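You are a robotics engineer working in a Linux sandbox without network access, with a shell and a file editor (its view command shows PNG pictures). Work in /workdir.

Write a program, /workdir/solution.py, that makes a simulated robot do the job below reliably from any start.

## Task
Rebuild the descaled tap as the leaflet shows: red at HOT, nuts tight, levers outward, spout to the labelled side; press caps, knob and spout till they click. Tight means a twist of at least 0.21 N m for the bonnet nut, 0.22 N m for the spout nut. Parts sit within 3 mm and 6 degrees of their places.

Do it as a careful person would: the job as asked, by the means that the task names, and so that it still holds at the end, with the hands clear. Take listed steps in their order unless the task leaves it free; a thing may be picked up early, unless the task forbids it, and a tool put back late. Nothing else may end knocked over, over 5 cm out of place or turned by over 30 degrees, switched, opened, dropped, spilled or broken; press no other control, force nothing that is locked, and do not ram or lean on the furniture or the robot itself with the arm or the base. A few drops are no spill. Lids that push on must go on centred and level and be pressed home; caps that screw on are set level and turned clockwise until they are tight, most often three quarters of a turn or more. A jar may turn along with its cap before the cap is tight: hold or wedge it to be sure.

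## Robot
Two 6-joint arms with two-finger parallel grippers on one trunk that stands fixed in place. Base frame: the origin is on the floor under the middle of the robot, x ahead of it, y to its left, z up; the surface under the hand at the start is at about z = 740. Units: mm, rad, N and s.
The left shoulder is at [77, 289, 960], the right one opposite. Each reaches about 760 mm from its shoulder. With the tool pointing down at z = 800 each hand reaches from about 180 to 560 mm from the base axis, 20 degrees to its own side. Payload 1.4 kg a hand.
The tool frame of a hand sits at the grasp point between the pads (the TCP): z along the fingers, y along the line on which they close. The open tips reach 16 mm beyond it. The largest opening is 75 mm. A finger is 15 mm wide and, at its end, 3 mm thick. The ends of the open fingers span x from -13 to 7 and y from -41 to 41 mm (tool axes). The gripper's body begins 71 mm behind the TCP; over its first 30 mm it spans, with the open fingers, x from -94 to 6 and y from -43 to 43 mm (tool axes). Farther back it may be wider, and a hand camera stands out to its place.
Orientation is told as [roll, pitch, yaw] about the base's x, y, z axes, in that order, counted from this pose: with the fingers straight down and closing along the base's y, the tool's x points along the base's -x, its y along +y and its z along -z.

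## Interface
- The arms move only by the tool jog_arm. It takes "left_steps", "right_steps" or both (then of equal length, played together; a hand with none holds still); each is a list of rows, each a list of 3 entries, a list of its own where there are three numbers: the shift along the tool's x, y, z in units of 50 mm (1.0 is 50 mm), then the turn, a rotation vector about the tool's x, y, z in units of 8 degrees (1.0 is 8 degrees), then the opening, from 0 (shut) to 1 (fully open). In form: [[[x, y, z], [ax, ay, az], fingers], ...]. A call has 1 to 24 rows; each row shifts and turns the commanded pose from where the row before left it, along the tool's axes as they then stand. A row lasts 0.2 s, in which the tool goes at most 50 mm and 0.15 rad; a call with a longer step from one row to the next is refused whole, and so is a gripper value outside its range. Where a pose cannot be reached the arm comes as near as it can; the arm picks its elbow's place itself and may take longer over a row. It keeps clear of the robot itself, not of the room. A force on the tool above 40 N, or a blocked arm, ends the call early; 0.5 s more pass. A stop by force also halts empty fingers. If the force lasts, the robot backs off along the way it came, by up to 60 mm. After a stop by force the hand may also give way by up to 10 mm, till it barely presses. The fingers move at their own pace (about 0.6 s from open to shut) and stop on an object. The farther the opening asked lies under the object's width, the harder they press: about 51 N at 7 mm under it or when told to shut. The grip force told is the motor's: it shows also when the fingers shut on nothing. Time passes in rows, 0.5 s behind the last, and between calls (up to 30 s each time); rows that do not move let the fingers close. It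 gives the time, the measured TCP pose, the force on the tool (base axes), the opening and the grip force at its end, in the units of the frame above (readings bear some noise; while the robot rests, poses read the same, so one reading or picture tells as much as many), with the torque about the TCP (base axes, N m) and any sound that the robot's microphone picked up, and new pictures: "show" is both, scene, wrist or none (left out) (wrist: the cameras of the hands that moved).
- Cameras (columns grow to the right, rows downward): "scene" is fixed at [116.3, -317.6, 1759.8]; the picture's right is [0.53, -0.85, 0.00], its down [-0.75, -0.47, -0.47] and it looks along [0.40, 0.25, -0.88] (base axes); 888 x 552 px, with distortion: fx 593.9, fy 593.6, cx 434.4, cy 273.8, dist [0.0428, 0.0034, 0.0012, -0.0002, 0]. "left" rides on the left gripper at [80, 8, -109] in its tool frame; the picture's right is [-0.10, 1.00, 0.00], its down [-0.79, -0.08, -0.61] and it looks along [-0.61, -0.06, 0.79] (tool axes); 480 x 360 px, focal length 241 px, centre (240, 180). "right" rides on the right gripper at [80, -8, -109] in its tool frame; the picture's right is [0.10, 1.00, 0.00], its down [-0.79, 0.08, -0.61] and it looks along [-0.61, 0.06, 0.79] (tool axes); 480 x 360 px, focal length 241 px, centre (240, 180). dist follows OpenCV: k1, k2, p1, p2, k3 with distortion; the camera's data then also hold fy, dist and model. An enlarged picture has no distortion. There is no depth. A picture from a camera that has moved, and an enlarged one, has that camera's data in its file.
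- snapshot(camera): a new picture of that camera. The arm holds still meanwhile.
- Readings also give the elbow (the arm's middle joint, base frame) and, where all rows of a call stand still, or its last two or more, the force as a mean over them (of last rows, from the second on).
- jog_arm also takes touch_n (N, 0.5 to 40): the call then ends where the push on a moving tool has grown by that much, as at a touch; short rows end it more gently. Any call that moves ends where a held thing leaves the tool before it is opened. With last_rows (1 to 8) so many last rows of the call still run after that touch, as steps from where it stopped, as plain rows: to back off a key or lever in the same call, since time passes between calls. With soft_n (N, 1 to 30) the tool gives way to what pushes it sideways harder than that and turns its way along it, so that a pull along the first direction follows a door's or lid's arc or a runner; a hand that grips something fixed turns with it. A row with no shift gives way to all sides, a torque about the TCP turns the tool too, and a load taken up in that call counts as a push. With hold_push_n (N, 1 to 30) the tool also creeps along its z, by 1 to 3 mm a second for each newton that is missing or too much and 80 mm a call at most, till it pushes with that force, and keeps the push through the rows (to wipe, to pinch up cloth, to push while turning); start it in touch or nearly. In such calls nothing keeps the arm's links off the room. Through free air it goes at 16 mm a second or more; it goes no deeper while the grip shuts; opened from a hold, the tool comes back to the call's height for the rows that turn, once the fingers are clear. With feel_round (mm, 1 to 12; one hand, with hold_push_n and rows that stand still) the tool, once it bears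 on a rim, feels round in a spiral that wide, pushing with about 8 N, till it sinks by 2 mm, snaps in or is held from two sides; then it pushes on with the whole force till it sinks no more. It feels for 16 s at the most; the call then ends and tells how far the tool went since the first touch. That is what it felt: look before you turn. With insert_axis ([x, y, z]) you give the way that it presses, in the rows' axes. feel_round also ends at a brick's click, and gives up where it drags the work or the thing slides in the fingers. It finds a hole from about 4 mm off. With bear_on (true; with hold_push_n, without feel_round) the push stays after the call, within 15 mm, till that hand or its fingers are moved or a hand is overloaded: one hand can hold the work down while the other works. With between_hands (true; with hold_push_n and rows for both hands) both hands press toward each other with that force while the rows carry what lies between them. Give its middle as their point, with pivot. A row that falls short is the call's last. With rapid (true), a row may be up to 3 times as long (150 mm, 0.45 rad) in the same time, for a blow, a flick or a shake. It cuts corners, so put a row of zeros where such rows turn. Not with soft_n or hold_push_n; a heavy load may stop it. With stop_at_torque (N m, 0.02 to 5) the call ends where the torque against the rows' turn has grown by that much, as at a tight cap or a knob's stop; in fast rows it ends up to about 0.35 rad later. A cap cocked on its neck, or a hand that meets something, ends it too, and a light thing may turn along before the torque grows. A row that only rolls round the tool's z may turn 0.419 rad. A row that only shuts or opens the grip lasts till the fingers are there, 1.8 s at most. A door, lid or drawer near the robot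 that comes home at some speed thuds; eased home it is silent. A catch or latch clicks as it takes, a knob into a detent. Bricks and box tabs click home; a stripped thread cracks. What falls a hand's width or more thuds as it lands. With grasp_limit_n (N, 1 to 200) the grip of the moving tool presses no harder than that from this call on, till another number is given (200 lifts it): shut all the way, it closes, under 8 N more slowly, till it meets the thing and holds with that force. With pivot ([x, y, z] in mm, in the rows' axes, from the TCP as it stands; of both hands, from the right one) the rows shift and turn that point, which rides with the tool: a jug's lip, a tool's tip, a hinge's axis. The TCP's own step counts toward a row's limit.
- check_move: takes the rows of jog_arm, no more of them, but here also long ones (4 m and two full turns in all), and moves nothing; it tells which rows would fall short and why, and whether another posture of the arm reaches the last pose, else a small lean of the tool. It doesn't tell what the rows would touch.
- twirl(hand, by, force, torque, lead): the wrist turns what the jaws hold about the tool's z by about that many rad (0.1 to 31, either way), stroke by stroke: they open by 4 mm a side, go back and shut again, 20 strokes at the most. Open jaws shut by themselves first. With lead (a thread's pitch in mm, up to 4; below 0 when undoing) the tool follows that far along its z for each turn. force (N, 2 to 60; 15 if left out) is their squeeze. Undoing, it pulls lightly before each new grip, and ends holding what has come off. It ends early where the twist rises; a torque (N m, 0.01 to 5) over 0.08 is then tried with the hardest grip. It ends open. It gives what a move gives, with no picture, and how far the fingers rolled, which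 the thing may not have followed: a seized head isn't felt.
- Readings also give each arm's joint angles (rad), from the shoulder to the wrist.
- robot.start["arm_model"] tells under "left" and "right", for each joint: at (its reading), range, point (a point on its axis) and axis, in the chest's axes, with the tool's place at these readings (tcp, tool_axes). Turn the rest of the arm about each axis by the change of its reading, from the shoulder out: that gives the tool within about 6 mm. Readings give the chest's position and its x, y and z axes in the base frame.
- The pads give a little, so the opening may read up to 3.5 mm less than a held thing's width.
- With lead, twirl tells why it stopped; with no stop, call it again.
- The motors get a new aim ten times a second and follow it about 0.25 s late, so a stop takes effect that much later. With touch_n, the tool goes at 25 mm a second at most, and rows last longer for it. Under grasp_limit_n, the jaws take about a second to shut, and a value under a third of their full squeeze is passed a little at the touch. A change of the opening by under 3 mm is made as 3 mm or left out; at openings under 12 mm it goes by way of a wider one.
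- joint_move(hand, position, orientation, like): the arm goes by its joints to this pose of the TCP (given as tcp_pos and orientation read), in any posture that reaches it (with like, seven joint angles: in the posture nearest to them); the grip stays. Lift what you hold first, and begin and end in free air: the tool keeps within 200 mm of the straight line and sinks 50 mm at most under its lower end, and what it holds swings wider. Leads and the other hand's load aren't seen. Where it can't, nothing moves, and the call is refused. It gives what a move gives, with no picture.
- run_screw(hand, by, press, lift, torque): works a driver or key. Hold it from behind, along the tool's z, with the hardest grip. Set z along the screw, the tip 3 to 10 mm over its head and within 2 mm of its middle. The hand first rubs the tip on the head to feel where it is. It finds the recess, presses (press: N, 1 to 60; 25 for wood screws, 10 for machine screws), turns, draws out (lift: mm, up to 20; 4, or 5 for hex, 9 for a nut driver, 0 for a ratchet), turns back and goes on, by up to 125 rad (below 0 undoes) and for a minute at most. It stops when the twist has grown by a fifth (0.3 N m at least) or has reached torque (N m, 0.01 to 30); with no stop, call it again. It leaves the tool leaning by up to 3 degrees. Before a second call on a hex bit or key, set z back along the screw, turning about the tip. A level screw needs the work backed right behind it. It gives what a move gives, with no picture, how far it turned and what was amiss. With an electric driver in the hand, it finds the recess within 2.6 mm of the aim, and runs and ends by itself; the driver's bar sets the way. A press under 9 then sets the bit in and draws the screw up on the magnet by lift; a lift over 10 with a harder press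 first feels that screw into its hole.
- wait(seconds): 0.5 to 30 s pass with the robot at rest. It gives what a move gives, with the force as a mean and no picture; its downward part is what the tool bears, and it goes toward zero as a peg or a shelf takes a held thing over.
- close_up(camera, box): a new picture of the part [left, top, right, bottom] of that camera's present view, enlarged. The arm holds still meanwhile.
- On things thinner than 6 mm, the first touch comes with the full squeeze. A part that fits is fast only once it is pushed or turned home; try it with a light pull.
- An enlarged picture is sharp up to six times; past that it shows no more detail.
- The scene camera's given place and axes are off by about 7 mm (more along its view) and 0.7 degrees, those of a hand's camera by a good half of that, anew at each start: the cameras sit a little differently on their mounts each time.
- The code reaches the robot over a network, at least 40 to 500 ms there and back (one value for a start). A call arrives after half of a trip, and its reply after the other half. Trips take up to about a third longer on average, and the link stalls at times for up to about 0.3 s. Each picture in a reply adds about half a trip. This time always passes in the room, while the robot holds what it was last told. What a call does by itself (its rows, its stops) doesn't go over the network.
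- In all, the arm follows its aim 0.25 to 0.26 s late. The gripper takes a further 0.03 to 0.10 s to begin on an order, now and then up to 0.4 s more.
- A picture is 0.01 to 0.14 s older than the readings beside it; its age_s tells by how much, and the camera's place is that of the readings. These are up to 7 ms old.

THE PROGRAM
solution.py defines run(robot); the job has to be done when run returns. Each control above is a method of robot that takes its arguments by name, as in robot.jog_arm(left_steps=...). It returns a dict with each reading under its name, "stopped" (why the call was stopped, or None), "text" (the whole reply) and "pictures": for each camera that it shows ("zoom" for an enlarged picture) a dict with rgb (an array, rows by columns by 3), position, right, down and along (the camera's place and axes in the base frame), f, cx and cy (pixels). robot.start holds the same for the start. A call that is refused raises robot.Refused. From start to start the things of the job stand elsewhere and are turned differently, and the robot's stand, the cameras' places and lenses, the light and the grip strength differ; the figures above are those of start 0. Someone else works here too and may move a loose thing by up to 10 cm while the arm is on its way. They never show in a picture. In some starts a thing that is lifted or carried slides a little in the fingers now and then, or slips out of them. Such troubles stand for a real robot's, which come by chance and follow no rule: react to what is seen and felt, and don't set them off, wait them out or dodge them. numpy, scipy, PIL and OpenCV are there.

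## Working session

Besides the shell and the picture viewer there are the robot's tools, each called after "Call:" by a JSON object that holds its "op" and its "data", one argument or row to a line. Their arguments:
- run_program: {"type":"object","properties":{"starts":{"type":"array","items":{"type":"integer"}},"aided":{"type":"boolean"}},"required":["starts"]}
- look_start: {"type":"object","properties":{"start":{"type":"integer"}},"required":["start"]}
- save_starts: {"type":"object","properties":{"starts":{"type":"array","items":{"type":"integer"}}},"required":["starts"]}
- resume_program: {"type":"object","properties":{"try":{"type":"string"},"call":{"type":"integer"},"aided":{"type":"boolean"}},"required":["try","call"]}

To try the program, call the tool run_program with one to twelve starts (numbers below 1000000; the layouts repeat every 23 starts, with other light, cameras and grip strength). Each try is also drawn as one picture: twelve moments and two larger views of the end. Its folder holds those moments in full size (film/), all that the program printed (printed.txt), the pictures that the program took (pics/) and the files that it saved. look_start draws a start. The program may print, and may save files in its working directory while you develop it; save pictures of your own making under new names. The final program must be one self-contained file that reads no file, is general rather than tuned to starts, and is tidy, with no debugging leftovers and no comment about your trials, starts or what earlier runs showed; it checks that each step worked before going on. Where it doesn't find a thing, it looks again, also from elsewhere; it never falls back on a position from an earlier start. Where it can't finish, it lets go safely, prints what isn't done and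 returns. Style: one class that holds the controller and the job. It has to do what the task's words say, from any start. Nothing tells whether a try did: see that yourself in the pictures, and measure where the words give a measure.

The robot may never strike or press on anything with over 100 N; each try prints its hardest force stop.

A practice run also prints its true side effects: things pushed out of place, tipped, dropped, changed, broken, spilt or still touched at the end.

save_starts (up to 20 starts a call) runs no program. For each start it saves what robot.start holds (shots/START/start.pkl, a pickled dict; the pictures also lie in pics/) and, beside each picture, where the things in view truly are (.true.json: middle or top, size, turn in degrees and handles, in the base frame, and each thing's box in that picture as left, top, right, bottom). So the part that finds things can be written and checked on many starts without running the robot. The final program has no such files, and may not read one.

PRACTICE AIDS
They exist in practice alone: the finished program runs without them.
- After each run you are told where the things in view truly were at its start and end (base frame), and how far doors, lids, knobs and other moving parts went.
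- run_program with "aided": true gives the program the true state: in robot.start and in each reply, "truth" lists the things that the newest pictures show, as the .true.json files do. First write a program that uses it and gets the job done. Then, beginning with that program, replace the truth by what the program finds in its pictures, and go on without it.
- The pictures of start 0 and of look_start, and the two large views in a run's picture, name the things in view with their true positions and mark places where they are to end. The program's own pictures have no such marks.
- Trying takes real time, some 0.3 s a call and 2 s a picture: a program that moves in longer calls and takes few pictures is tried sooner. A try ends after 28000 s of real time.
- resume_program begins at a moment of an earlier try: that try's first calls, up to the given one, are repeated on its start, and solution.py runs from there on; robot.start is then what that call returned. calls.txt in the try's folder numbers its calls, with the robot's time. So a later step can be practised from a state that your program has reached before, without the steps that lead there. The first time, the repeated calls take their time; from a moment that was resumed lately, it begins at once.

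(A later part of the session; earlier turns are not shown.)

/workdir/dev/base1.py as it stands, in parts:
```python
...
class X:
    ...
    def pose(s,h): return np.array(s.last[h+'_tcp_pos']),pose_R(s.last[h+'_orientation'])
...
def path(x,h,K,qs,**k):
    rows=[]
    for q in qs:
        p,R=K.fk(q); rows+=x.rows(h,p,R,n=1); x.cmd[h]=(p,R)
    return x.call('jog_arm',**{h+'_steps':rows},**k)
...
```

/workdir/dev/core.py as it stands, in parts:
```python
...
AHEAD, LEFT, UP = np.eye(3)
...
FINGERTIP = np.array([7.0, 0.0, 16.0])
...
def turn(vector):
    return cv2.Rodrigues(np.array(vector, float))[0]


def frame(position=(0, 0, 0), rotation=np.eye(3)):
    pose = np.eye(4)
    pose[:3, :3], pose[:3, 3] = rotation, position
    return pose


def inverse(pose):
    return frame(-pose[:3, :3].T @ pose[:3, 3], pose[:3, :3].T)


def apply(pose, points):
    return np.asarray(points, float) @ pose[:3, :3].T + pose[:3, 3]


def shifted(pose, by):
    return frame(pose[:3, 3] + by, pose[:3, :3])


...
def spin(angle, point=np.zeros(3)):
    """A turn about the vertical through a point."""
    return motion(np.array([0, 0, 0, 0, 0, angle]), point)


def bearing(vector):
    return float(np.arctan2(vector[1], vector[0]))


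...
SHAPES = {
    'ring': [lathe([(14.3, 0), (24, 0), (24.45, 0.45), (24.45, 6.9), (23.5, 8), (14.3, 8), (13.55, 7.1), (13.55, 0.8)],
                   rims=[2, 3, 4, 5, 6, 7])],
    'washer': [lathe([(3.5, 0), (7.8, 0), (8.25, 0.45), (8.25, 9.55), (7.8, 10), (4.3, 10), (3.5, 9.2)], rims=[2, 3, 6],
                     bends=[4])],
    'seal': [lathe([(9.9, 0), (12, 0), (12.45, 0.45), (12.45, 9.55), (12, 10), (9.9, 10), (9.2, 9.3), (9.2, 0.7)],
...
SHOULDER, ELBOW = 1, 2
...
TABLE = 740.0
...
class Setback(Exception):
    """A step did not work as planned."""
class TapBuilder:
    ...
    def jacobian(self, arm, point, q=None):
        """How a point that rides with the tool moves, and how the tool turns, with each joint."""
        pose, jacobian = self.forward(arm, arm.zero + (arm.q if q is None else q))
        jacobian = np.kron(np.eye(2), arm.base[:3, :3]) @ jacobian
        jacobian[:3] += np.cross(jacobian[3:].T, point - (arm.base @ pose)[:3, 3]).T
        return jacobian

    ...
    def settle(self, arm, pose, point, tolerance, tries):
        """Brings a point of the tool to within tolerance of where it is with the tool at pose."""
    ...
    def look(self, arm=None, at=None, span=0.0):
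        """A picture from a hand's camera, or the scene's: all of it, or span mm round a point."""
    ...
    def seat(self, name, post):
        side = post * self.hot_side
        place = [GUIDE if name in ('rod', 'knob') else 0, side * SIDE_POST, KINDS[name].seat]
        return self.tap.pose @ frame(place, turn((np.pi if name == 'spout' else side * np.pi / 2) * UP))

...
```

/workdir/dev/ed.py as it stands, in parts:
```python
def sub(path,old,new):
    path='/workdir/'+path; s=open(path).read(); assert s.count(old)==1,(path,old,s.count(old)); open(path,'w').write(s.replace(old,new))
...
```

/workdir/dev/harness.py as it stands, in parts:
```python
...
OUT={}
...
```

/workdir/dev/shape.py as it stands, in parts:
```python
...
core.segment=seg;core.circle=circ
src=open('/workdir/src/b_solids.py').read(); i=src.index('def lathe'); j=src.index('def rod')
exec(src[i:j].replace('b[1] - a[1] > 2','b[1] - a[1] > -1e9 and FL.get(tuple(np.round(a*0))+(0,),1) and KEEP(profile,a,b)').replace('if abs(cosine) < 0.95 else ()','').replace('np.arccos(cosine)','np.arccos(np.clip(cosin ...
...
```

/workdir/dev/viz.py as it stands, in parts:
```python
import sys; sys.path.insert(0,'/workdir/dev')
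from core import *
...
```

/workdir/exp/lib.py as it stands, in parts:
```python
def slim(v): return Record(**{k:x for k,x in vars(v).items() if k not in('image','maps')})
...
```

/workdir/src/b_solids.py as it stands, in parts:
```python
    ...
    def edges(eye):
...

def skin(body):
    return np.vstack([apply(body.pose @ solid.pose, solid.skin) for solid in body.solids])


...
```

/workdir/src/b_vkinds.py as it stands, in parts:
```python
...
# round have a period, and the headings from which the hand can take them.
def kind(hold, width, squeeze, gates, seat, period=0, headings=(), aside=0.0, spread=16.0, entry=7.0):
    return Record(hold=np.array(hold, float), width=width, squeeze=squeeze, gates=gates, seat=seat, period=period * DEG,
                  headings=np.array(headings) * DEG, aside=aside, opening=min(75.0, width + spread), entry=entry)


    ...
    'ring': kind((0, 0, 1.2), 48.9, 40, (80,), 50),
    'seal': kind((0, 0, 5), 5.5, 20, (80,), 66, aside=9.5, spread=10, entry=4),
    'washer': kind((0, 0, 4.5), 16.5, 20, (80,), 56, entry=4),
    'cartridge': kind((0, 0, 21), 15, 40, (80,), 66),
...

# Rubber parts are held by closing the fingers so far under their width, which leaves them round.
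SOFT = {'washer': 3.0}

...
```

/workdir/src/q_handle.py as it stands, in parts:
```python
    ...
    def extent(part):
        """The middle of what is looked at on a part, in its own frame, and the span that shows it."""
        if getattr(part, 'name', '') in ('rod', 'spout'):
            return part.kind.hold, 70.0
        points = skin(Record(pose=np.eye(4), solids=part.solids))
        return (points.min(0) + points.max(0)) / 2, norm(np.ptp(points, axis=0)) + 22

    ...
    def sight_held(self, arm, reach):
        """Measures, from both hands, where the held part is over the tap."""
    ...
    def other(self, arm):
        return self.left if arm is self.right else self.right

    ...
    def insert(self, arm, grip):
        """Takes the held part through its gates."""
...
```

```bash
cd /workdir && cat src/n_see.py src/p_plan.py
```

```text
    # ---------------------------------------------------------------------------------------------------------- seeing

    @staticmethod
    def make_view(picture, pose):
        rgb = picture['rgb']
        if 'dist' in picture:
            given, plain = (np.array([[picture['f'], 0, picture['cx'] - 0.5], [0, fy, picture['cy'] - 0.5], [0, 0, 1]])
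                            for fy in (picture.get('fy', picture['f']), picture['f']))
            rgb = cv2.undistort(rgb, given, np.array(picture['dist'], float), None, plain)
        image = cv2.GaussianBlur(rgb.astype('f'), (0, 0), 0.8)
        image = (130 * ((image + 8) / (np.median(image) + 8)) ** 0.7).astype('f')
        noise = float(np.percentile(np.linalg.norm(cv2.Sobel(image, cv2.CV_32F, 1, 0) / 8, axis=2), 45))
        return Record(rgb=rgb, image=image, noise=noise, pose=pose, f=picture['f'], maps={}, grain=1.0,
                      centre=np.array([picture['cx'], picture['cy']]) - 0.5)

    def camera(self, arm):
        return self.scene_camera if arm is None else self.tool(arm) @ arm.mount

    def look(self, arm=None, at=None, span=0.0):
        """A picture from a hand's camera, or the scene's: all of it, or span mm round a point."""
        name = arm.name if arm else 'scene'
        if at is None:
            return self.make_view(self.call('snapshot', camera=name)['pictures'][name], self.camera(arm))
        lens = self.robot.start['pictures'][name]
        size = np.array(lens['rgb'].shape[1::-1])
        whole = Record(pose=self.camera(arm), f=lens['f'], centre=np.array([lens['cx'], lens['cy']]))
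        half = size * np.clip(span * pixels_per_mm(whole, at) / size[1], 1 / 6, 1) / 2
        middle = np.clip(project(whole, at), half, size - half)
        box = np.round(np.r_[middle - half, middle + half]).astype(int).tolist()
        view = self.make_view(self.call('close_up', camera=name, box=box)['pictures']['zoom'], whole.pose)
        view.grain = np.sqrt(view.f / lens['f'])
        return view

    def grippers(self):
        return [Record(pose=self.tool(arm), solids=fingers(arm.width)) for arm in self.arms]

    def locate_camera(self, view, rough):
        """Corrects a view's pose by the tap in its picture.  Returns the information gained, or None."""
        pivot, before, others = apply(view.pose, [0, 0, 150]), view.pose, self.grippers() + self.bodies()[1:]
        edges = outline(view, [self.tap], others)
        if len(edges) < 60:
            return None
        spread, starts, best = np.array([3, 3, 3, 0.015, 0.015, 0.015]) * (6 if rough else 2), [], (0.5, before, None)
        steps = both_ways(1, 12 * DEG if rough else 3 * DEG, 0.6 * DEG).ravel()
        turns = np.stack(np.meshgrid(steps, steps, steps[len(steps) // 4:-len(steps) // 4:3]), -1).reshape(-1, 3)
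        motions = np.tile(np.eye(4), (len(turns), 1, 1))
        motions[:, :3, :3] = Rotation.from_rotvec(turns @ before[:3, :3].T).as_matrix()
        for depth in (0, -15, 15, -30, 30) if rough else (0,):
            motions[:, :3, 3] = before[:3, 3] - motions[:, :3, :3] @ (before[:3, 3] + depth * before[:3, 2])
            starts.append(motions[rate(view, edges[::3], motions, 2.5).argmax()].copy())
        for moved in starts:
            view.pose = before
            view.pose = inverse(align([(view, edges)], pivot, spread, (8, 6, 4), moved)[0]) @ before
            moved, information, share = align([(view, outline(view, [self.tap], others))], pivot, spread, (3, 2, 1.5))
            if share > best[0]:
                best = share, inverse(moved) @ view.pose, information
        view.pose = best[1]
        print('    tap seen %.2f' % best[0], difference(before @ frame([0, 0, 150]), view.pose @ frame([0, 0, 150]))[:3])  # DEV
        return best[2]

    @staticmethod
    def locate_fingers(arm, views):
        """Corrects the mount of a hand's camera by where its fingertips show.  Returns whether they did."""
        sights = [(Record(**{**vars(view), 'pose': arm.given_mount}), fingertips(arm.width)) for view in views]
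        motions = shifts(*(both_ways(axis, 10, 1.0) for axis in np.eye(3)))
        moved = motions[sum(rate(view, edges, motions, 1.5) for view, edges in sights).argmax()]
        moved, _, share = align(sights, np.array([0, 0, 10.0]), [4, 4, 4, 0.003, 0.003, 0.003], (3, 2, 1.5), moved)
        if share > 0.55:
            arm.given_mount = inverse(moved) @ arm.given_mount
            arm.mount = arm.given_mount.copy()
        return share > 0.55

    def calibrate(self, arm, view, information):
        """Adds a sighting of the tap, and refits the arm's base, joint zeros and camera to all of them."""
        root = np.linalg.cholesky(np.linalg.inv(np.linalg.inv(information) + np.diag(np.square(MODEL_ERROR)))).T
        arm.sightings = arm.sightings[:8] + arm.sightings[8:][-15:] + [(arm.q, view.pose, root)]
        ahead = frame([0, 0, 150])

        def adopt(x):
            arm.zero, arm.base = x[:6], motion(x[6:12], arm.points[0])
            arm.mount = motion(x[12:], np.zeros(3)) @ arm.given_mount

        def misfit(scaled):
            adopt(scaled * CALIBRATION_SPREAD)
            return np.concatenate([scaled] + [root @ difference(self.tool(arm, q) @ arm.mount @ ahead, seen @ ahead)
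                                              for q, seen, root in arm.sightings])

        arm.fit = least_squares(misfit, arm.fit, loss='soft_l1', f_scale=2.0, max_nfev=8).x
        adopt(arm.fit * CALIBRATION_SPREAD)


    # -------------------------------------------------------------------------------------------------------- planning

    def bodies(self, without=None):
        """All that stands on the table."""
        fixtures = [body for body in (self.tap, self.rack) if body]
        return fixtures + [part for part in self.parts if part is not without and part.state in ('loose', 'fitted')]

    def obstacles(self, without=None):
        return np.vstack([np.zeros(3)] + [skin(body) for body in self.bodies(without)])

    def gap(self, pose, obstacles, narrow, wide):
        """How near the hand at a pose comes to the obstacles or, with its camera, to the table."""
        near = obstacles[np.abs(obstacles[:, :2] - pose[:2, 3]).max(1) < 230]
        return min(gripper_gap(apply(inverse(pose), near), narrow, wide),
                   apply(pose, CAMERA_BODY)[2] - CAMERA_RADIUS - TABLE)

    def raised(self, arm, pose, height):
        """The pose at a greater height; drawn toward the shoulder or leaning more, if the reach calls for that."""
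        pose = shifted(pose, max(height - pose[2, 3], 0) * UP)
        inward = unit((arm.points[0] - pose[:3, 3]) * [1, 1, 0])
        for amount in range(30):
            for pull, lean in (8, 0), (0, 2 * DEG), (8, 2 * DEG):
                eased = motion(amount * np.r_[pull * inward, lean * np.cross(UP, inward)], pose[:3, 3]) @ pose
                if self.solve(arm, eased) is not None:
                    return eased
        raise Setback('a pose is out of reach')

    def travel(self, arm, goal):
        """Goes up, across and down to a pose, just high enough to clear everything."""
        start, obstacles = self.tool(arm), self.obstacles()
        tree = cKDTree(obstacles)
        load = skin(Record(pose=arm.held.grip, solids=arm.held.solids))[::3] if arm.held else FINGERTIP[None]

        def clear(q):
            pose = self.tool(arm, q)
            points = apply(pose, load)
            return min(self.gap(pose, obstacles, 0, max(arm.width, arm.opening)), points[:, 2].min() - TABLE,
                       tree.query(points, distance_upper_bound=50)[0].min()) > TRAVEL_GAP

        for height in max(start[2, 3], goal[2, 3]) + np.arange(0, 330, 20):
            first, last = self.raised(arm, start, height), self.raised(arm, goal, height)
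            rise = self.line(arm, start, first, 18, arm.q)
            over = self.solve(arm, last)
            across = np.linspace(rise[-1], over, int(np.abs(over - rise[-1]).max() / 0.06) + 2)
            if all(clear(q) for q in across):
                break
        self.expect(self.follow(arm, [*rise, *across, *self.line(arm, last, goal, 18, over)]))

    @staticmethod
    def expect(stopped):
        if stopped:
            raise Setback(f'the arm stopped: {stopped}')

    def park(self, arm):
        """Takes an arm out of the scene camera's view."""
        if arm.post != 'parked':
            arm.post = None
            self.travel(arm, frame([230, arm.side * 500, TABLE + 250], leaning(0, arm.side * 0.8)))
            arm.post = 'parked'

    def stand_by(self, arm):
        """Takes an arm to where it leaves room for the other one and watches the tap from the side."""
        if arm.post != 'watching':
            arm.post = None
            self.set_fingers(arm, 75)
            self.travel(arm, shifted(frame(self.tap.pose[:3, 3], leaning(30 * DEG, -arm.side * 55 * DEG)),
                                     [-165, arm.side * 235, 215]))
            arm.post = 'watching'

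    def make_room(self, arm, point):
        """Gets the other arm out of the way of one that is to work at a point."""
        other = self.other(arm)
        if (point[1] - self.tap.pose[1, 3]) * other.side > 0:
            self.park(other)
        elif other.post != 'parked':
            self.stand_by(other)
        arm.post = None

    @staticmethod
    def grip_pose(part, pose, tilt, yaw):
        """The tool's pose when it holds a part that stands at pose."""
        short = 6 * max(0.0, 1 - tilt / (45 * DEG)) * np.array([np.cos(yaw), np.sin(yaw), 0])
        return frame(apply(pose, part.kind.hold) - short, leaning(tilt, yaw)) @ frame(part.kind.aside * LEFT - FINGERTIP)

    def grips(self, part, pose, seated=False):
        """The ways to hold a part at a pose, by the name of the grip: for each the cost, the arm and the tool's pose.
        A part can be carried from one pose to another with a grip of the same name."""
        point, obstacles = apply(pose, part.kind.hold), self.obstacles(part)
        aside = np.linalg.norm(obstacles[:, :2] - point[:2], axis=1)
        obstacles = obstacles[(aside > 27) | ((aside > 14) & (obstacles[:, 2] > point[2]))]
        screwed, keyed = seated and 'nut' in part.name, part.kind.period > np.pi
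        lifts = (0, 25, part.kind.gates[0] - part.kind.seat + 25 if seated else 50)
        found = {}
        for arm in [self.right] if screwed else self.arms:
            heading = bearing(point - arm.points[0])
            if norm((point - arm.points[0])[:2]) > 720:
                continue
            if part.kind.period and not screwed:
                yaws = bearing(pose[:3, 0]) + part.kind.headings
            else:
                yaws = heading + np.arange(-75, 76, 15) * DEG
            for tilt in TILTS:
                for index, yaw in enumerate(yaws):
                    swing = wrap(yaw - heading - screwed * STROKE / 2)
                    grip = self.grip_pose(part, pose, tilt, yaw)
                    poses = [shifted(grip, lift * UP) for lift in lifts] + [spin(-STROKE, point) @ grip] * screwed
                    cost = np.inf if abs(swing) > 2 else self.strain(arm, poses, obstacles, part.kind)
                    cost += swing ** 2 + (tilt / (30 * DEG) - 0.5) ** 2
                    name = arm.name, tilt, index if keyed else 0
                    if cost < found.get(name, (np.inf,))[0]:
                        found[name] = cost, arm, grip
        return found

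    def strain(self, arm, poses, obstacles, kind):
        """How awkward it is for an arm to work at these poses."""
        q, elbow, room = None, np.inf, np.inf
        for pose in poses:
            q = self.solve(arm, pose, q)
            if q is None:
                return np.inf
            elbow, room = min(elbow, q[2]), min(room, (np.minimum(q - arm.limits[:, 0], arm.limits[:, 1] - q)).min())
        gap = min(self.gap(pose, obstacles, kind.width, kind.opening) for pose in poses)
        if gap < 1 or elbow < STRAIGHTEST_ELBOW + 0.08 or room < 0.15:
            return np.inf
        return (max(0.0, 12 - gap) / 4) ** 2 + (max(0.0, 0.95 - elbow) / 0.25) ** 2 + (max(0.0, 0.4 - room) / 0.2) ** 2

    @staticmethod
    def best_carry(taking, leaving):
        """The cheapest grip that suits two poses: its cost, the arm, and the tool's pose at each."""
        carries = [(taking[name][0] + leaving[name][0], *taking[name][1:], leaving[name][2])
                   for name in taking if name in leaving]
        return min(carries, key=lambda carry: carry[0], default=(np.inf,))

    def free_spots(self, part):
        """Places in front of the tap where a part can be put down, the roomiest first."""
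        obstacles = self.obstacles(part)
        tree = cKDTree(obstacles[obstacles[:, 2] < TABLE + 200, :2])
        spots = np.array([[x, y, 0] for x in range(-150, -99, 15) for y in range(-90, 181, 15)]) + self.tap.pose[:3, 3]
        room = np.minimum(tree.query(spots[:, :2])[0], 75) - 0.05 * np.abs(spots[:, 1])
        chosen = []
        for spot in spots[np.argsort(-room)]:
            if len(chosen) < 3 and all(norm(spot - other) > 40 for other in chosen):
                chosen.append(spot)
        return chosen, tree

    def plan(self, part):
        """How to take a part to its seat or, if one grip cannot do that, to a stop on the table.
        Returns the arm, the tool's pose at both ends, and the part's pose at the stop or None."""
        taking, seating = self.grips(part, part.pose), self.grips(part, part.seat, True)
        cost, *best = self.best_carry(taking, seating)
        best.append(None)
        if cost > RELAY_COST:
            spots, tree = self.free_spots(part)
            for spot in spots:
                for yaw in np.arange(0, part.kind.period or 0.1, 15 * DEG):
                    stop = frame(spot, turn(yaw * UP))
                    if tree.query(skin(Record(pose=stop, solids=part.solids))[:, :2])[0].min() > 15:
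                        resting = self.grips(part, stop)
                        first, second = self.best_carry(taking, resting), self.best_carry(resting, seating)
                        if first[0] + second[0] + RELAY_COST < cost:
                            cost, best = first[0] + second[0] + RELAY_COST, [*first[1:], stop]
        if cost == np.inf:
            raise Setback('no grip reaches it')
        return best
```

```bash
cd /workdir && cat src/p_survey.py src/q_handle.py src/r_job.py
```

```text
    # --------------------------------------------------------------------------------------------------------- finding

    def overlook(self, arm, point, back=100, swing=0.0, tilt=12 * DEG):
        """Takes a hand high over the table, to where its camera looks down on a point."""
        offset = (point - arm.points[0]) * [1, 1, 0]
        yaw = bearing(offset) + swing
        position = point - min(back, norm(offset) - 250) * np.array([np.cos(yaw), np.sin(yaw), 0])
        arm.post, arm.opening = None, 75
        self.travel(arm, self.raised(arm, frame([*position[:2], TABLE + OVERHEAD + 60 * (tilt - 12 * DEG)], leaning(tilt, yaw)), 0))

    def find_fixture(self, arm, solids, turns):
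        """Looks for a large thing all over the work area, then checks it close up.  Returns it as a body, or None."""
        view, others, leads = self.look(arm), self.grippers() + self.bodies()[:1], []
        level, grid = [9, 9, 0.01, 1e-4, 1e-4, 0.05], shifts(both_ways(AHEAD, 130, 4), both_ways(LEFT, 80, 4))
        for y in range(-300, 301, 150):
            body = Record(pose=frame([520, y, TABLE]), solids=solids)
            body.pose = search([view], body, grid, turns, 2, others)[1]
            share = refine([view], body, np.zeros(3), level, others)
            whole = len(outline(view, [body], others)) / len(outline(view, [body], margin=-9999))
            if not self.tap or norm(body.pose[:2, 3] - self.tap.pose[:2, 3]) > 170:
                leads.append((share * min(1.0, whole / 0.6), body))
        for _, body in sorted(leads, key=lambda lead: -lead[0])[:2]:
            view = self.look(arm, body.pose[:3, 3] + 30 * UP, 280)
            refine([view], body, np.zeros(3), level, others)
            share = refine([view], Record(**vars(body)), np.zeros(3), [9, 9, 9, 0.02, 0.02, 0.02], others)
            print('    fixture', np.array([f[0] for f in leads]), body.pose[:3, 3], round(bearing(body.pose[:3, 0]) / DEG, 1), '%.2f' % share)  # DEV
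            if share > 0.58:
                return body
        return None

    def find_tap(self):
        for arm in self.arms:
            self.park(arm)
        for arm in None, self.right, self.left:
            if arm:
                self.overlook(arm, np.array([520.0, 0, TABLE]), 200)
            self.tap = self.find_fixture(arm, tap_solids(), both_ways(1, 25 * DEG, 3 * DEG).ravel())
            if arm:
                self.park(arm)
            if self.tap:
                return
        raise Setback('the tap cannot be found')

    def sight_tap(self, arm):
        """Calibrates an arm by one more picture of the tap.  Returns the view, or None."""
        view = self.look(arm)
        if not arm.fingers_seen:
            arm.fingers_seen = self.locate_fingers(arm, [view])
            view.pose = self.camera(arm)
        information = self.locate_camera(view, len(arm.sightings) < 2)
        if information is None:
            return None
        self.calibrate(arm, view, information)
        return view

    def calibrate_from_above(self, arm):
        """Also reads which side is HOT, from the colours of the labels."""
        self.park(self.other(arm))
        for back, swing in (190, 0), (130, 25), (230, -20), (150, -10), (210, 15):
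            if len(arm.sightings) < 3:
                self.overlook(arm, self.tap.pose[:3, 3], back, swing * DEG)
                view = self.sight_tap(arm)
                for side in (1, -1) if view else ():
                    label = segment([-58, side * 58, 11.5], [-58, side * 94, 11.5])[:, :3]
                    self.hot_side += side * warmth(view, apply(self.tap.pose, np.vstack([label, label + 10 * UP])))
        if len(arm.sightings) < 2 or not arm.fingers_seen:
            raise Setback(f'the {arm.name} hand cannot make out the tap')

    def calibrate_close_by(self, arm):
        self.stand_by(self.other(arm))
        centre, obstacles = self.tap.pose[:3, 3], self.obstacles()
        for tilt, swing, back, height in (10, 20, 90, 130), (20, -20, 70, 120), (30, 0, 50, 110), (15, 15, 130, 100):
            yaw = bearing(centre - arm.points[0]) + swing * DEG
            back = max(back, norm((centre - arm.points[0])[:2]) - 450 - 2 * tilt)
            pose = frame(centre + [-back * np.cos(yaw), -back * np.sin(yaw), height], leaning(tilt * DEG, yaw))
            if self.solve(arm, pose) is not None and self.gap(pose, obstacles, 0, 75) > TRAVEL_GAP:
                arm.post = None
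                self.travel(arm, pose)
                self.sight_tap(arm)

    def scan(self, view, name, places, grid=level_grid(22.5, 1.5)):
        """Where a kind of part may stand in a view, near any of the places.  Returns (quality, colour, pose) for each."""
        kind, solids, others = KINDS[name], SHAPES[name], self.grippers() + self.bodies()[:2]
        racked, found = name in RACKED, []
        leads = [search([view], Record(pose=frame(place), solids=solids[:1]), grid, [0], 2, others[3:] * racked)
                 for place in places if in_picture(view, project(view, place + 38 * racked * UP), -10)]
        for score, pose in sorted(leads, key=lambda lead: -lead[0])[:4]:
            if score < 0.18:
                break
            body = Record(pose=pose, solids=solids)
            if kind.period:
                body.pose = search([view], body, level_grid(3, 1.5), np.arange(0, kind.period, 6 * DEG), 2, others)[1]
            lean = 0.02 if name in ('rod', 'spout') else 0.003
            share = refine([view], body, np.zeros(3), [5, 5, 2, lean, lean, 0.1 if kind.period else 1e-4], others)
            edges = outline(view, [body], others)
            if len(edges) < max(20, 0.75 * len(outline(view, [body], others[3:] * racked, -9999))):
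                continue
            quality = share + rate(view, edges, np.eye(4)[None], 1)[0]
            if name == 'cartridge':
                red = warmth(view, apply(body.pose, np.outer(np.arange(24, 33), UP))) > 0.3
                found.append((quality, 'red' if red else 'blue', body.pose))
                continue
            seen = tint(view, body, others)
            for colour in ('red', 'blue') if name == 'cap' else (None,):
                found.append((quality - max(0.0, norm(seen - TINTS.get((name, colour), seen)) - 0.35), colour, body.pose))
        return found

    def adopt(self, candidates):
        """Gives the lost parts the best of the (quality, colour, pose, name) that stand on a free place."""
        for quality, colour, pose, name in sorted(candidates, key=lambda candidate: -candidate[0]):
            lost = [part for part in self.parts if (part.name, part.colour, part.state) == (name, colour, 'lost')]
            if quality < 1.2 or not lost:
                continue
            taken = np.vstack([skin(body) for body in self.bodies() if not (name in RACKED and body is self.rack)])
            taken = taken[taken[:, 2] < TABLE + 55]
            if np.linalg.norm(taken[:, :2] - pose[:2, 3], axis=1).min() > max(SHAPES[name][0].high[0] / 1.16 - 2, 8):
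                lost[0].pose, lost[0].state = pose, 'loose'
                print('    found', name, colour or '', pose[:3, 3].round(1), round(bearing(pose[:3, 0]) / DEG), '%.2f' % quality)  # DEV

    def lost_names(self, racked):
        return sorted({part.name for part in self.parts if part.state == 'lost' and (part.name in RACKED) == racked})

    def nearer_arm(self, point):
        """The arm that is to look at a point, with the other one out of its way."""
        arm = self.left if point[1] > -40 else self.right
        self.park(self.other(arm))
        return arm

    def survey_rack(self, swing):
        for y in 200, -200:
            if not self.rack:
                point = np.array([550.0, y, TABLE])
                arm = self.nearer_arm(point)
                self.overlook(arm, point, 190, swing, 36 * DEG)
                self.rack = self.find_fixture(arm, rack_solids(), np.arange(-90, 90, 4) * DEG)
        if not self.rack:
            return
        arm = self.nearer_arm(self.rack.pose[:3, 3])
        self.overlook(arm, self.rack.pose[:3, 3], 200, swing, 40 * DEG)
        views = [self.look(arm, apply(self.rack.pose, point), span)
                 for point, span in (((0, 0, 80), 330), ((0, 55, 50), 170), ((0, -55, 50), 170))]
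        self.match(views, self.rack, level_grid(9, 1.5), [0], [4, 4, 1.5, 0.002, 0.002, 0.02], self.grippers())
        grid = shifts(both_ways(self.rack.pose[:3, 0], 4.5, 1.5), both_ways(self.rack.pose[:3, 1], 15, 1.5))
        self.adopt([(*entry, name) for view in views for name in self.lost_names(True) for entry in
                    self.scan(view, name, apply(self.rack.pose, both_ways(LEFT, 90, 30) + RACKED[name] * UP), grid)])

    def survey_table(self, swing, near=None):
        """Looks over the table tile by tile for the lost parts; outward from a place, if one is given."""
        tiles = [np.array([x, y, TABLE]) for row, y in enumerate(range(310, -501, -135))
                 for x in (395, 525, 655)[::(-1) ** row]]
        if near is not None:
            tiles = [np.array([*near[:2], TABLE])] + sorted(tiles, key=lambda tile: norm(tile - near))
        candidates = []
        for tile in tiles:
            arm = self.nearer_arm(tile)
            self.overlook(arm, tile, 100, swing)
            view, places = self.look(arm, tile, 200), level_grid(90, 45)[:, :3, 3] + tile
            candidates += [(*entry, name) for name in self.lost_names(False) for entry in self.scan(view, name, places)]
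            if near is not None:
                self.adopt([candidate for candidate in candidates if candidate[0] > 1.35])
                if not self.lost_names(False):
                    return
        self.adopt(candidates)

    def find_lost(self, near=None):
        for swing in 0, 0.4, -0.4:
            if self.lost_names(True):
                self.survey_rack(swing)
            if self.lost_names(False):
                self.survey_table(swing, near)

    # ------------------------------------------------------------------------------------------------------- measuring

    @staticmethod
    def extent(part):
        """The middle of what is looked at on a part, in its own frame, and the span that shows it."""
        if getattr(part, 'name', '') in ('rod', 'spout'):
            return part.kind.hold, 70.0
        points = skin(Record(pose=np.eye(4), solids=part.solids))
        return (points.min(0) + points.max(0)) / 2, norm(np.ptp(points, axis=0)) + 22

    def match(self, views, part, grid, turns, spread, others):
        """Finds a part in the views among the shifts and turns, and fits it.  Returns the matched share."""
        middle = self.extent(part)[0]
        blur = max(1.5, 0.4 * pixels_per_mm(views[0], apply(part.pose, middle)))
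        part.pose = search(views, part, grid, turns, blur, others)[1]
        share = refine(views, part, middle, spread, others)
        self.note('match', views, [part], others, share)  # DEV
        return share

    def sight_loose(self, arm, part, reach):
        """Measures a standing part with a hand's camera.  Returns whether it is within reach mm of where it was."""
        middle, span = self.extent(part)
        before, others = part.pose, self.grippers() + self.bodies(part)
        view = self.look(arm, apply(before, middle), span + 2 * reach)
        turns = both_ways(1, min(part.kind.period / 2, reach * DEG), 4 * DEG).ravel()
        lean = 0.02 if part.name in ('rod', 'spout') else 0.001
        spread = [5, 5, 0.2 * reach, lean, lean, 0.1 if part.kind.period else 1e-4]
        if self.match([view], part, level_grid(reach, 0.8), turns, spread, others) > 0.55:
            return True
        part.pose = before
        return False

    def register(self, view, at, others):
        """Corrects the pose of an enlarged view by the tap as it is built so far."""
        fixed = [self.tap] + [part for part in self.parts if part.state == 'fitted']
        edges = outline(view, fixed, others)
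        if len(edges) < 30:
            return 0.0
        motions = shifts(both_ways(view.pose[:3, 0], 6, 0.4), both_ways(view.pose[:3, 1], 6, 0.4))
        moved = motions[rate(view, edges, motions, max(1.5, 0.3 * pixels_per_mm(view, at))).argmax()]
        moved, _, share = align([(view, edges)], at, [3, 3, 3, 0.004, 0.004, 0.004], (4, 3, 2, 1.5), moved)
        view.pose = inverse(moved) @ view.pose
        self.note('register', [view], fixed, others, share)  # DEV
        return share

    def sight_held(self, arm, reach):
        """Measures, from both hands, where the held part is over the tap."""
        part, tool = arm.held, self.tool(arm)
        part.pose = tool @ part.grip
        at = part.pose[:3, 3] + (0 if part.name == 'spout' else min(self.extent(part)[0][2], 20) - 10) * UP
        span = float(np.clip(2 * part.kind.width, 70, 100))
        views = [self.look(eye, at, span) for eye in (arm, self.other(arm))]
        for view in views:
            self.register(view, at, self.grippers() + [part])
        seen_tool = views[0].pose @ inverse(arm.mount)
        part.pose = seen_tool @ part.grip
        motions = shifts(*(both_ways(axis, min(reach, limit), 0.5) for axis, limit in zip(tool[:3, :3].T, (10, 2, 10))))
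        others = [Record(pose=seen_tool, solids=fingers(arm.width))] + self.bodies()
        share = self.match(views, part, motions, [0], [2, 2, 2, 0.02, 0.02, 0.05 if part.kind.period else 1e-4], others)
        print('    held', 'cam', difference(tool, seen_tool)[:3], 'grip change', difference(seen_tool @ part.grip, part.pose) * [1, 1, 1, 57, 57, 57], '%.2f' % share)  # DEV
        if share >= 0.45:
            part.grip = inverse(seen_tool) @ part.pose
        part.pose = seen_tool @ part.grip
        if share < 0.45:
            raise Setback('it cannot be seen in the hand')

    def other(self, arm):
        return self.left if arm is self.right else self.right

    # -------------------------------------------------------------------------------------------------------- handling

    def take(self, arm, part, grip):
        """Takes a part with the tool at grip, following the part to where it is seen."""
        relative = inverse(part.pose) @ grip
        self.make_room(arm, grip[:3, 3])
        arm.in_step = False
        arm.opening = part.kind.opening
        self.travel(arm, shifted(grip, 40 * UP))
        for height, reach in (40, 16), (14, 5), (8 if part.kind.aside else 3, 3):
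            if height < 40:
                self.expect(self.move(arm, shifted(part.pose @ relative, height * UP), 6))
            if not self.sight_loose(arm, part, reach):
                part.state = 'lost'
                raise Setback('it is not where it was')
            print('    take', height, part.pose[:3, 3], difference(part.pose @ relative, self.tool(arm)) * [1, 1, 1, 57, 57, 57])  # DEV
        if part.kind.aside:
            height, dip = (self.tool(arm) - part.pose @ relative)[2, 3], self.jacobian(arm, part.pose[:3, 3])[:3, SHOULDER]
            self.settle(arm, shifted(part.pose @ relative, height * dip / dip[2]), FINGERTIP, (0.6, 0.6, 2.0), 8)
            self.dip(arm, (self.tool(arm) - part.pose @ relative)[2, 3])
        self.settle(arm, part.pose @ relative, FINGERTIP, (1.0, 1.0, 0.7), 10)
        print('    settled', difference(part.pose @ relative, self.tool(arm)) * [1, 1, 1, 57, 57, 57])  # DEV
        self.set_fingers(arm, part.kind.width - SOFT.get(part.name, part.kind.width), grasp_limit_n=part.kind.squeeze)
        print('    width', arm.width, arm.grip)  # DEV
        if not -6 < arm.width - part.kind.width < 3:
            raise Setback('the fingers missed it')
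        part.grip = inverse(self.tool(arm)) @ part.pose
        part.grip[1, 3] -= apply(part.grip, part.kind.hold)[1] + part.kind.aside
        part.state, arm.held = 'held', part
        self.expect(self.move(arm, shifted(self.tool(arm), 40 * UP), 6))

    def carrying(self, arm, pose, grip):
        """The tool's pose that brings the held part to a pose; a round part is turned to suit the planned grip."""
        part = arm.held
        tool = pose @ inverse(part.grip)
        if part.kind.period < np.pi:
            tool = spin(bearing(grip[:3, 1]) - bearing(tool[:3, 1]), pose[:3, 3]) @ tool
        return tool

    def let_go(self, arm, pose, state):
        part = arm.held
        self.send(arm, [self.led(arm, arm.q, np.zeros(6))])
        self.set_fingers(arm, part.kind.opening)
        part.pose, part.state, arm.held = pose, state, None
        self.expect(self.move(arm, shifted(self.tool(arm), 35 * UP), 7))

    def press(self, arm, tool, force, point):
        """Pushes the tool down toward a pose, with a force to spare when it is there."""
        aim = self.loaded(arm, self.solve(arm, tool, arm.q), force, point)
        self.expect(self.send(arm, [*np.linspace(arm.aim, aim, int(force / 3) + 3)[1:], aim, aim]))

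    def put_down(self, arm, stop, grip):
        tool = self.carrying(arm, stop, grip)
        self.make_room(arm, stop[:3, 3])
        self.travel(arm, shifted(tool, 25 * UP))
        self.expect(self.move(arm, shifted(tool, 4 * UP), 6))
        self.press(arm, shifted(tool, -1 * UP), 0.5, stop[:3, 3])
        pose = self.tool(arm) @ arm.held.grip
        self.let_go(arm, frame([*pose[:2, 3], TABLE], turn(bearing(pose[:3, 0]) * UP)), 'loose')

    def over_seat(self, part, height):
        return shifted(part.seat, (height - part.kind.seat) * UP)

    def line_up(self, arm, gate):
        """Brings the held part to just over a gate, so that a dip of the shoulder takes it straight in."""
        part = arm.held
        for attempt in range(12):
            dip = self.jacobian(arm, part.pose[:3, 3])[:3, SHOULDER]
            height = part.pose[2, 3] - TABLE - gate
            near = 1 < height < HOVER + 3
            goal = shifted(self.over_seat(part, gate), ((height if near else HOVER) + 1) * dip / dip[2] - UP)
            step = difference(part.pose, self.carrying(arm, goal, self.tool(arm)) @ part.grip)
            print('    line_up', gate, 'h %.1f' % height, step * [1, 1, 1, 57, 57, 57])  # DEV
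            askew = norm(step[3:]) > (2 + 0.2 * attempt) * DEG
            if near and not askew and norm(step[:2]) < 0.6 + 0.07 * attempt:
                return
            point = (self.tool(arm) @ part.grip)[:3, 3]
            if askew or norm(step[:2]) > 4 or step[2] < -5:
                tool = motion(step, point) @ self.tool(arm)
                self.expect(self.follow(arm, self.lines(arm, [shifted(tool, max(8, -step[2]) * UP), shifted(tool, UP)], 4)))
            else:
                tool = shifted(self.tool(arm), 0.85 * step[:3])
            self.settle(arm, tool, part.grip[:3, 3], (0.4, 0.4, 2.0), 5)
            self.sight_held(arm, 3)
        raise Setback('it does not line up')

    def insert(self, arm, grip):
        """Takes the held part through its gates."""
        part = arm.held
        self.travel(arm, self.carrying(arm, self.over_seat(part, part.kind.gates[0] + 14), grip))
        self.stand_by(self.other(arm))
        self.sight_held(arm, 8)
        for gate in part.kind.gates:
            depth = min(part.kind.entry, gate - part.kind.seat)
            for attempt in range(5):
                self.line_up(arm, gate)
                sunk = self.dip(arm, part.pose[2, 3] - TABLE - gate + depth)
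                self.sight_held(arm, 7)
                print('    gate', gate, 'sunk', round(sunk, 1), 'at %.1f' % (part.pose[2, 3] - TABLE - gate), difference(part.seat, part.pose) * [1, 1, 0, 57, 57, 0])  # DEV
                if part.pose[2, 3] - TABLE < gate - min(2.0, depth / 2):
                    break
                self.expect(self.move(arm, shifted(self.tool(arm), 12 * UP), 4))
                self.sight_held(arm, 5)
            else:
                raise Setback('it does not go on')

    def seated_tool(self, arm):
        """The tool's pose at which the held part, as it was seen last, would be in its seat."""
        part = arm.held
        return shifted(self.tool(arm), part.seat[:3, 3] - part.pose[:3, 3])

    # ------------------------------------------------------------------------------------------------------------ the job

    def prepare(self):
        self.find_tap()
        for arm in self.right, self.left:
            self.calibrate_from_above(arm)
        self.hot_side = 1 if self.hot_side >= 0 else -1
        self.find_lost()
        for arm in self.left, self.right:
            self.calibrate_close_by(arm)

    def seat(self, name, post):
        side = post * self.hot_side
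        place = [GUIDE if name in ('rod', 'knob') else 0, side * SIDE_POST, KINDS[name].seat]
        return self.tap.pose @ frame(place, turn((np.pi if name == 'spout' else side * np.pi / 2) * UP))

    def choose(self, name, colour, seat):
        """Of the loose parts of a kind, the one that is easiest to take to a seat."""
        parts = [part for part in self.parts if (part.name, part.colour, part.state) == (name, colour, 'loose')]
        if not parts:
            raise Setback('it cannot be found')
        seating = self.grips(parts[0], seat, True)
        part = min(parts, key=lambda part: (self.best_carry(self.grips(part, part.pose), seating)[0], part.pose[0, 3]))
        part.seat = seat
        return part
```

```bash
cd /workdir && cat exp/lib.py exp/e4.py exp/m.py dev/go.sh dev/mk.sh dev/harness.py dev/nv.py dev/vv.py dev/lg.py dev/ed.py
```

```text
def slim(v): return Record(**{k:x for k,x in vars(v).items() if k not in('image','maps')})
NOTES=[]
def _note(self,tag,views,bodies,others,share):
    for v in views:
        k=len(NOTES); e=outline(v,bodies,others)
        NOTES.append(dict(k=k,tag=tag,n=self.robot.n,name=getattr(bodies[-1],'name','tap'),share=share,view=slim(v),edges=e.astype('f'),poses=[(getattr(x,'name','tap'),x.pose.copy()) for x in bodies],
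            arms=[(self.tool(a),a.width) for a in self.arms]))
TapBuilder.note=_note; OUT['notes']=NOTES
def save(b,tag):
    st=dict(n=b.robot.n,arms=[{k:v for k,v in vars(a).items() if k!='held'} for a in b.arms],held=[None if a.held is None else [p is a.held for p in b.parts].index(True) for a in b.arms],
      parts=[{k:v for k,v in vars(p).items() if k not in('solids','kind')} for p in b.parts],tap=b.tap.pose,rack=b.rack.pose,
      rest={k:v for k,v in vars(b).items() if k not in('robot','arms','left','right','parts','tap','rack')},start={k:v for k,v in b.robot.start.items()})
    pickle.dump(st,open('ck_%s.pkl'%tag,'wb')); print('== checkpoint',tag,'call',b.robot.n,'t',b.robot.last['t'])
def restore(spy,path):
    st=pickle.load(open(path,'rb')); now=spy.start; spy.n=st.get('n',0); spy.start=st['start']; b=TapBuilder(spy); vars(b).update(st['rest']); b.tap=Record(pose=st['tap'],solids=tap_solids()); b.rack=Record(pose=st['rack'],solids=rack_solids())
    b.parts=[Record(**p,solids=SHAPES[p['name']],kind=KINDS[p['name']]) for p in st['parts']]
    for p in b.parts:
        if p.seat is not None:
            p.seat=p.seat.copy(); p.seat[2,3]=TABLE+p.kind.seat
            if p.state=='fitted': p.pose=p.seat
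    for a,d,h in zip(b.arms,st['arms'],st['held']): vars(a).update(d); a.held=None if h is None else b.parts[h]
    if 'left_tcp_pos' in now:
        for a in b.arms: b.read(a,now)
    return b
def bring(b,name,colour,post):
    for k in range(6):
        p=b.choose(name,colour,b.seat(name,post)); a,g1,g2,stop=b.plan(p); print('##',p.name,post,a.name,'relay' if stop is not None else '','tilt',round(np.arccos(-g1[2,2])/DEG))
        try: b.take(a,p,g1)
        except Setback as e:
            print(e)
            if p.state!='lost': raise
            b.find_lost(p.pose[:3,3]); continue
        OUT.setdefault('v',[]).append((p.name,slim(b.look(a,apply(b.tool(a),FINGERTIP),70))))
        if stop is None: return a,p,g2
        b.put_down(a,stop,g2)
def fit_simple(b,step):
    a,p,g2=bring(b,*step)
    b.insert(a,g2); seated=b.seated_tool(a)
    if p.name not in('washer','seal'):
        b.move(a,shifted(seated,1*UP),4); print('    left',difference(seated,b.tool(a))*[1,1,1,57,57,57],a.force)
        b.press(a,seated,3,p.seat[:3,3]); print('    pressed',difference(seated,b.tool(a))*[1,1,1,57,57,57],a.force)
    b.let_go(a,p.seat,'fitted'); check(b,a,p)
def check(b,a,p):
    at=apply(p.seat,b.extent(p)[0]); p.state='loose'
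    V=[b.look(e,at,80) for e in (a,b.other(a))]
    for v in V: b.register(v,at,b.grippers()+[p])
    if p.name!='washer':
        s=b.match(V,p,shifts(np.outer(np.arange(-8,32,.5),UP)),[0],[1,1,2,.02,.02,.05 if p.kind.period else 1e-4],b.grippers()+b.bodies(p)); print('    check',difference(p.seat,p.pose)*[1,1,1,57,57,57],'%.2f'%s)
    p.state='fitted'; p.pose=p.seat
def reach_for(b,a,part,grip):
    relative=inverse(part.pose)@grip; b.make_room(a,grip[:3,3]); a.in_step=False; a.opening=part.kind.opening
    b.travel(a,shifted(grip,40*UP))
    for height,reach in (40,16),(14,5),(9,3):
        if height<40: b.move(a,shifted(part.pose@relative,height*UP),6)
        b.sight_loose(a,part,reach)
    height,dip=(b.tool(a)-part.pose@relative)[2,3],b.jacobian(a,part.pose[:3,3])[:3,SHOULDER]
    b.settle(a,shifted(part.pose@relative,height*dip/dip[2]),FINGERTIP,(.6,.6,2.),8); b.dip(a,(b.tool(a)-part.pose@relative)[2,3]-1)
    b.settle(a,part.pose@relative,FINGERTIP,(1,1,.7),10); print(difference(part.pose@relative,b.tool(a)))
def main(spy):
    b=restore(spy,'/workdir/runs/017_start4/ck_2.pkl'); OUT['v']=[]
    for name,ws in (('seal',(3.5,2.8,2.2,1.6,.8)),('washer',(14.5,13.5,12,10,8))):
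        p=b.choose(name,None,b.seat(name,0)); p.kind.hold[2]=3; a,g,_,_=b.plan(p); reach_for(b,a,p,g); at=apply(p.pose,[0,0,5])
        OUT['v'].append((name,slim(b.look(a,at,45))))
        for w in ws:
            b.set_fingers(a,w,grasp_limit_n=200); w0=a.width,a.grip; b.call('wait',seconds=2); print(name,w,w0,a.width,a.grip)
            OUT['v'].append(('%.1f %.1fN'%(w,a.grip),slim(b.look(a,at,45))))
            b.set_fingers(a,p.kind.opening-3)
        b.move(a,shifted(b.tool(a),30*UP),5)
#!/bin/bash
# go.sh RUN TAG FIRST LAST
cd /workdir
cat > exp/m.py <<X
def main(spy):
    b=restore(spy,'/workdir/runs/$1/ck_$2.pkl')
    for i in range($3,$4):
        fit_simple(b,STEPS[i]); save(b,str(i))
X
dev/mk.sh exp/lib.py exp/e4.py exp/m.py && grep "== checkpoint $2 " runs/$1/printed.txt
#!/bin/bash
# usage: mk.sh experiment.py   (no argument: final program)
cd /workdir
cat src/*.py > dev/core.py
if [ -n "$1" ]; then cat dev/core.py dev/harness.py "$@" > solution.py; else cat dev/core.py > solution.py; fi
python3 -m py_compile solution.py

import pickle, time, traceback, os
np.set_printoptions(precision=2,suppress=True,linewidth=200)
class Spy:
    def __init__(s,robot): s.r=robot; s.start=robot.start; s.Refused=robot.Refused; s.log=[]; s.n=0; s.tag=None; s.last=robot.start
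    def __getattr__(s,name):
        def f(**k):
            r=getattr(s.r,name)(**k); s.n+=1
            if 'left_tcp_pos' in r: s.last=r
            ex=[l for l in r.get('text','').split('\n') if l and not l.startswith(('left_','right_','chest','t:')) and 'joints allow' not in l and l!='taken' and 'of its own' not in l and 'pics/' not in l and 'picture' not in l.lower()]
            if ex or r.get('stopped'): print('   [%d]'%s.n,name,r.get('stopped') or '',ex)
            s.log.append(dict(n=s.n,name=name,args=k,tag=s.tag,reply={a:b for a,b in r.items() if a!='pictures'}))
            return r
        return f
OUT={}
def run(robot):
    spy=Spy(robot); t0=time.time()
    try: main(spy)
    except Exception: traceback.print_exc(file=__import__('sys').stdout)
    finally:
        pickle.dump(dict(start={k:v for k,v in robot.start.items()},log=spy.log,out=OUT),open('log.pkl','wb')); print('calls',spy.n,'sim t',spy.last['t'],'real',round(time.time()-t0),'cpu',round(time.process_time()))
from viz import *
import sys
L=pickle.load(open(sys.argv[1]+'/log.pkl','rb')); N=L['out']['notes']
if len(sys.argv)==2: print(' '.join('%d:%s/%s/%.2f'%(n['k'],n['tag'][0],n['name'][:4],n['share']) for n in N)); sys.exit()
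ks=[]
for a in sys.argv[2].split(','):
    ks+=list(range(int(a.split(':')[0]),int(a.split(':')[1]))) if ':' in a else [int(a)]
plain='p' in sys.argv[3:]; sc=[float(x) for x in sys.argv[3:] if x[0] in '01']; sc=sc[0] if sc else .8
ims=[over(N[k]['view'],[] if plain else [N[k]['edges']],k=sc*480/N[k]['view'].rgb.shape[1],flip=N[k]['view'].rgb.shape[1]!=888,text='%d n%d %s %s %.2f'%(N[k]['k'],N[k]['n'],N[k]['tag'],N[k]['name'],N[k]['share'])) for k in ks]
mosaic(ims,'m1.png',max(1,int(1560/(480*sc))))
from viz import *
import sys
V=pickle.load(open(sys.argv[1]+'/log.pkl','rb'))['out']['v']; k=float(sys.argv[2]) if len(sys.argv)>2 else .8
if len(sys.argv)>3: V=[V[int(i)] for i in sys.argv[3].split(',')]
mosaic([over(v[1],[],k=k*480/v[1].rgb.shape[1],flip=v[1].rgb.shape[1]!=888,text='%d %s'%(i,v[0])) for i,v in enumerate(V)],'m1.png',int(1560/(480*k)))
from viz import *
import sys
L=pickle.load(open(sys.argv[1]+'/log.pkl','rb')); a,z=map(int,sys.argv[2].split(':')); h=sys.argv[3] if len(sys.argv)>3 else 'right'
q0=None
for e in L['log']:
    r=e['reply']
    if a<=e['n']<=z and h+'_tcp_pos' in r and e['name']!='close_up':
        q=np.array(r[h+'_joint angles'])[JOINTS]; 
        print(e['n'],e['name'][:4],len(e['args'].get(h+'_steps',[])),np.array(r[h+'_tcp_pos']).round(1),(np.array(r[h+'_orientation'])/DEG).round(1),'dq',None if q0 is None else ((q-q0)*1000).round().astype(int),'w',r[h+'_width'],r[h+'_grasp_force'],'F',np.array(r[h+'_contact_force']).round().astype(int),'Tz',r[h+'_wrist_torque'][2]); q0=q
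def sub(path,old,new):
    path='/workdir/'+path; s=open(path).read(); assert s.count(old)==1,(path,old,s.count(old)); open(path,'w').write(s.replace(old,new))
def redef(path,name,new):
    """replace method/function `name` by new text"""
    import re
    path='/workdir/'+path; L=open(path).read().split('\n')
    i=[k for k,l in enumerate(L) if re.match(r'\s*def %s\('%name,l) and len(l)-len(l.lstrip())<=4]; assert len(i)==1,(name,i); i=i[0]
    ind=len(L[i])-len(L[i].lstrip()); j=i+1
    while j<len(L) and (not L[j].strip() or len(L[j])-len(L[j].lstrip())>ind): j+=1
    while not L[j-1].strip(): j-=1
    if L[i-1].strip()=='@staticmethod': i-=1
    new=new.strip('\n')
    open(path,'w').write('\n'.join(L[:i]+([new] if new else [])+L[j+(0 if new else 1):]))
```

```bash
cd /workdir && python3 - <<'E'
import sys; sys.path.insert(0,'/workdir/dev')
from ed import *
sub('src/b_solids.py','''def skin(body):''','''def squashed(solid, ratio):
    """A rubber ring that is pinched to a ratio of its width along y."""
    scale = np.array([ratio ** -0.3, ratio, 1])
    return Record(pose=solid.pose, edges=lambda eye: solid.edges(eye / scale) * np.tile(scale, 2), skin=solid.skin * scale,
                  inside=lambda p: solid.inside(p / scale), low=solid.low * scale, high=solid.high * scale)


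def skin(body):''')
sub('src/b_vkinds.py',"headings=(), aside=0.0, spread","headings=(), spread")
sub('src/b_vkinds.py',"aside=aside, ","")
sub('src/b_vkinds.py',"kind((0, 0, 5), 5.5, 20, (80,), 66, aside=9.5, spread=10, entry=4)","kind((0, 0, 2.0), 24.9, 20, (80,), 66, entry=0)")
sub('src/b_vkinds.py',"kind((0, 0, 4.5), 16.5, 20, (80,), 56, entry=4)","kind((0, 0, 3.5), 16.5, 20, (80,), 56, entry=1)")
sub('src/b_vkinds.py',"""# Rubber parts are held by closing the fingers so far under their width, which leaves them round.
SOFT = {'washer': 3.0}""","""# Rubber parts are held by closing the fingers only to these openings.
SOFT = {'seal': 17.0, 'washer': 13.3}""")
sub('src/p_plan.py',"frame(part.kind.aside * LEFT - FINGERTIP)","frame(-FINGERTIP)")
sub('src/q_handle.py',"(8 if part.kind.aside else 3, 3)","(3, 3)")
sub('src/q_handle.py','''        if part.kind.aside:
            height, dip = (self.tool(arm) - part.pose @ relative)[2, 3], self.jacobian(arm, part.pose[:3, 3])[:3, SHOULDER]
            self.settle(arm, shifted(part.pose @ relative, height * dip / dip[2]), FINGERTIP, (0.6, 0.6, 2.0), 8)
            self.dip(arm, (self.tool(arm) - part.pose @ relative)[2, 3])
''','')
sub('src/q_handle.py',"part.kind.width - SOFT.get(part.name, part.kind.width), grasp","SOFT.get(part.name, 0), grasp")
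sub('src/q_handle.py','''        if not -6 < arm.width - part.kind.width < 3:
            raise Setback('the fingers missed it')
        part.grip = inverse(self.tool(arm)) @ part.pose
        part.grip[1, 3] -= apply(part.grip, part.kind.hold)[1] + part.kind.aside
''','''        if not -6 < arm.width - SOFT.get(part.name, part.kind.width) < 3:
            raise Setback('the fingers missed it')
        if part.name in SOFT:
            part.solids = [squashed(SHAPES[part.name][0], (arm.width + 1.2) / part.kind.width)]
            part.pose = frame(part.pose[:3, 3], turn((bearing(self.tool(arm)[:3, 1]) - np.pi / 2) * UP))
        part.grip = inverse(self.tool(arm)) @ part.pose
        part.grip[1, 3] -= apply(part.grip, part.kind.hold)[1]
''')
sub('src/q_handle.py',"part.pose, part.state, arm.held = pose, state, None","part.pose, part.state, part.solids, arm.held = pose, state, SHAPES[part.name], None")
sub('src/q_handle.py',"""                self.sight_held(arm, 7)
""","""                if part.name in SOFT:
                    return
                self.sight_held(arm, 7)
""")
sub('src/q_handle.py','''        if part.kind.period < np.pi:
            tool = spin(''','''        if part.kind.period < np.pi:
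            tool = spin(''')
E
sed -i "s/    b.insert(a,g2); seated=b.seated_tool(a)/    b.insert(a,g2); seated=b.seated_tool(a); snap(b,a,p,'in')/; s/    b.let_go(a,p.seat,'fitted'); check(b,a,p)/    b.let_go(a,p.seat,'fitted'); check(b,a,p); snap(b,a,p,'done')/" exp/e4.py
cat >> exp/lib.py <<'E'
def snap(b,a,p,t,span=70):
    at=apply(p.seat,b.extent(p)[0]) if p.name not in SOFT else p.seat[:3,3]*[1,1,0]+[0,0,TABLE+76]
    for e in (a,b.other(a)): OUT.setdefault('v',[]).append((p.name+' '+t,slim(b.look(e,at,span))))
E
dev/go.sh 017_start4 2 3 8
```

```text
== checkpoint 2 call 125 t 512.6
```

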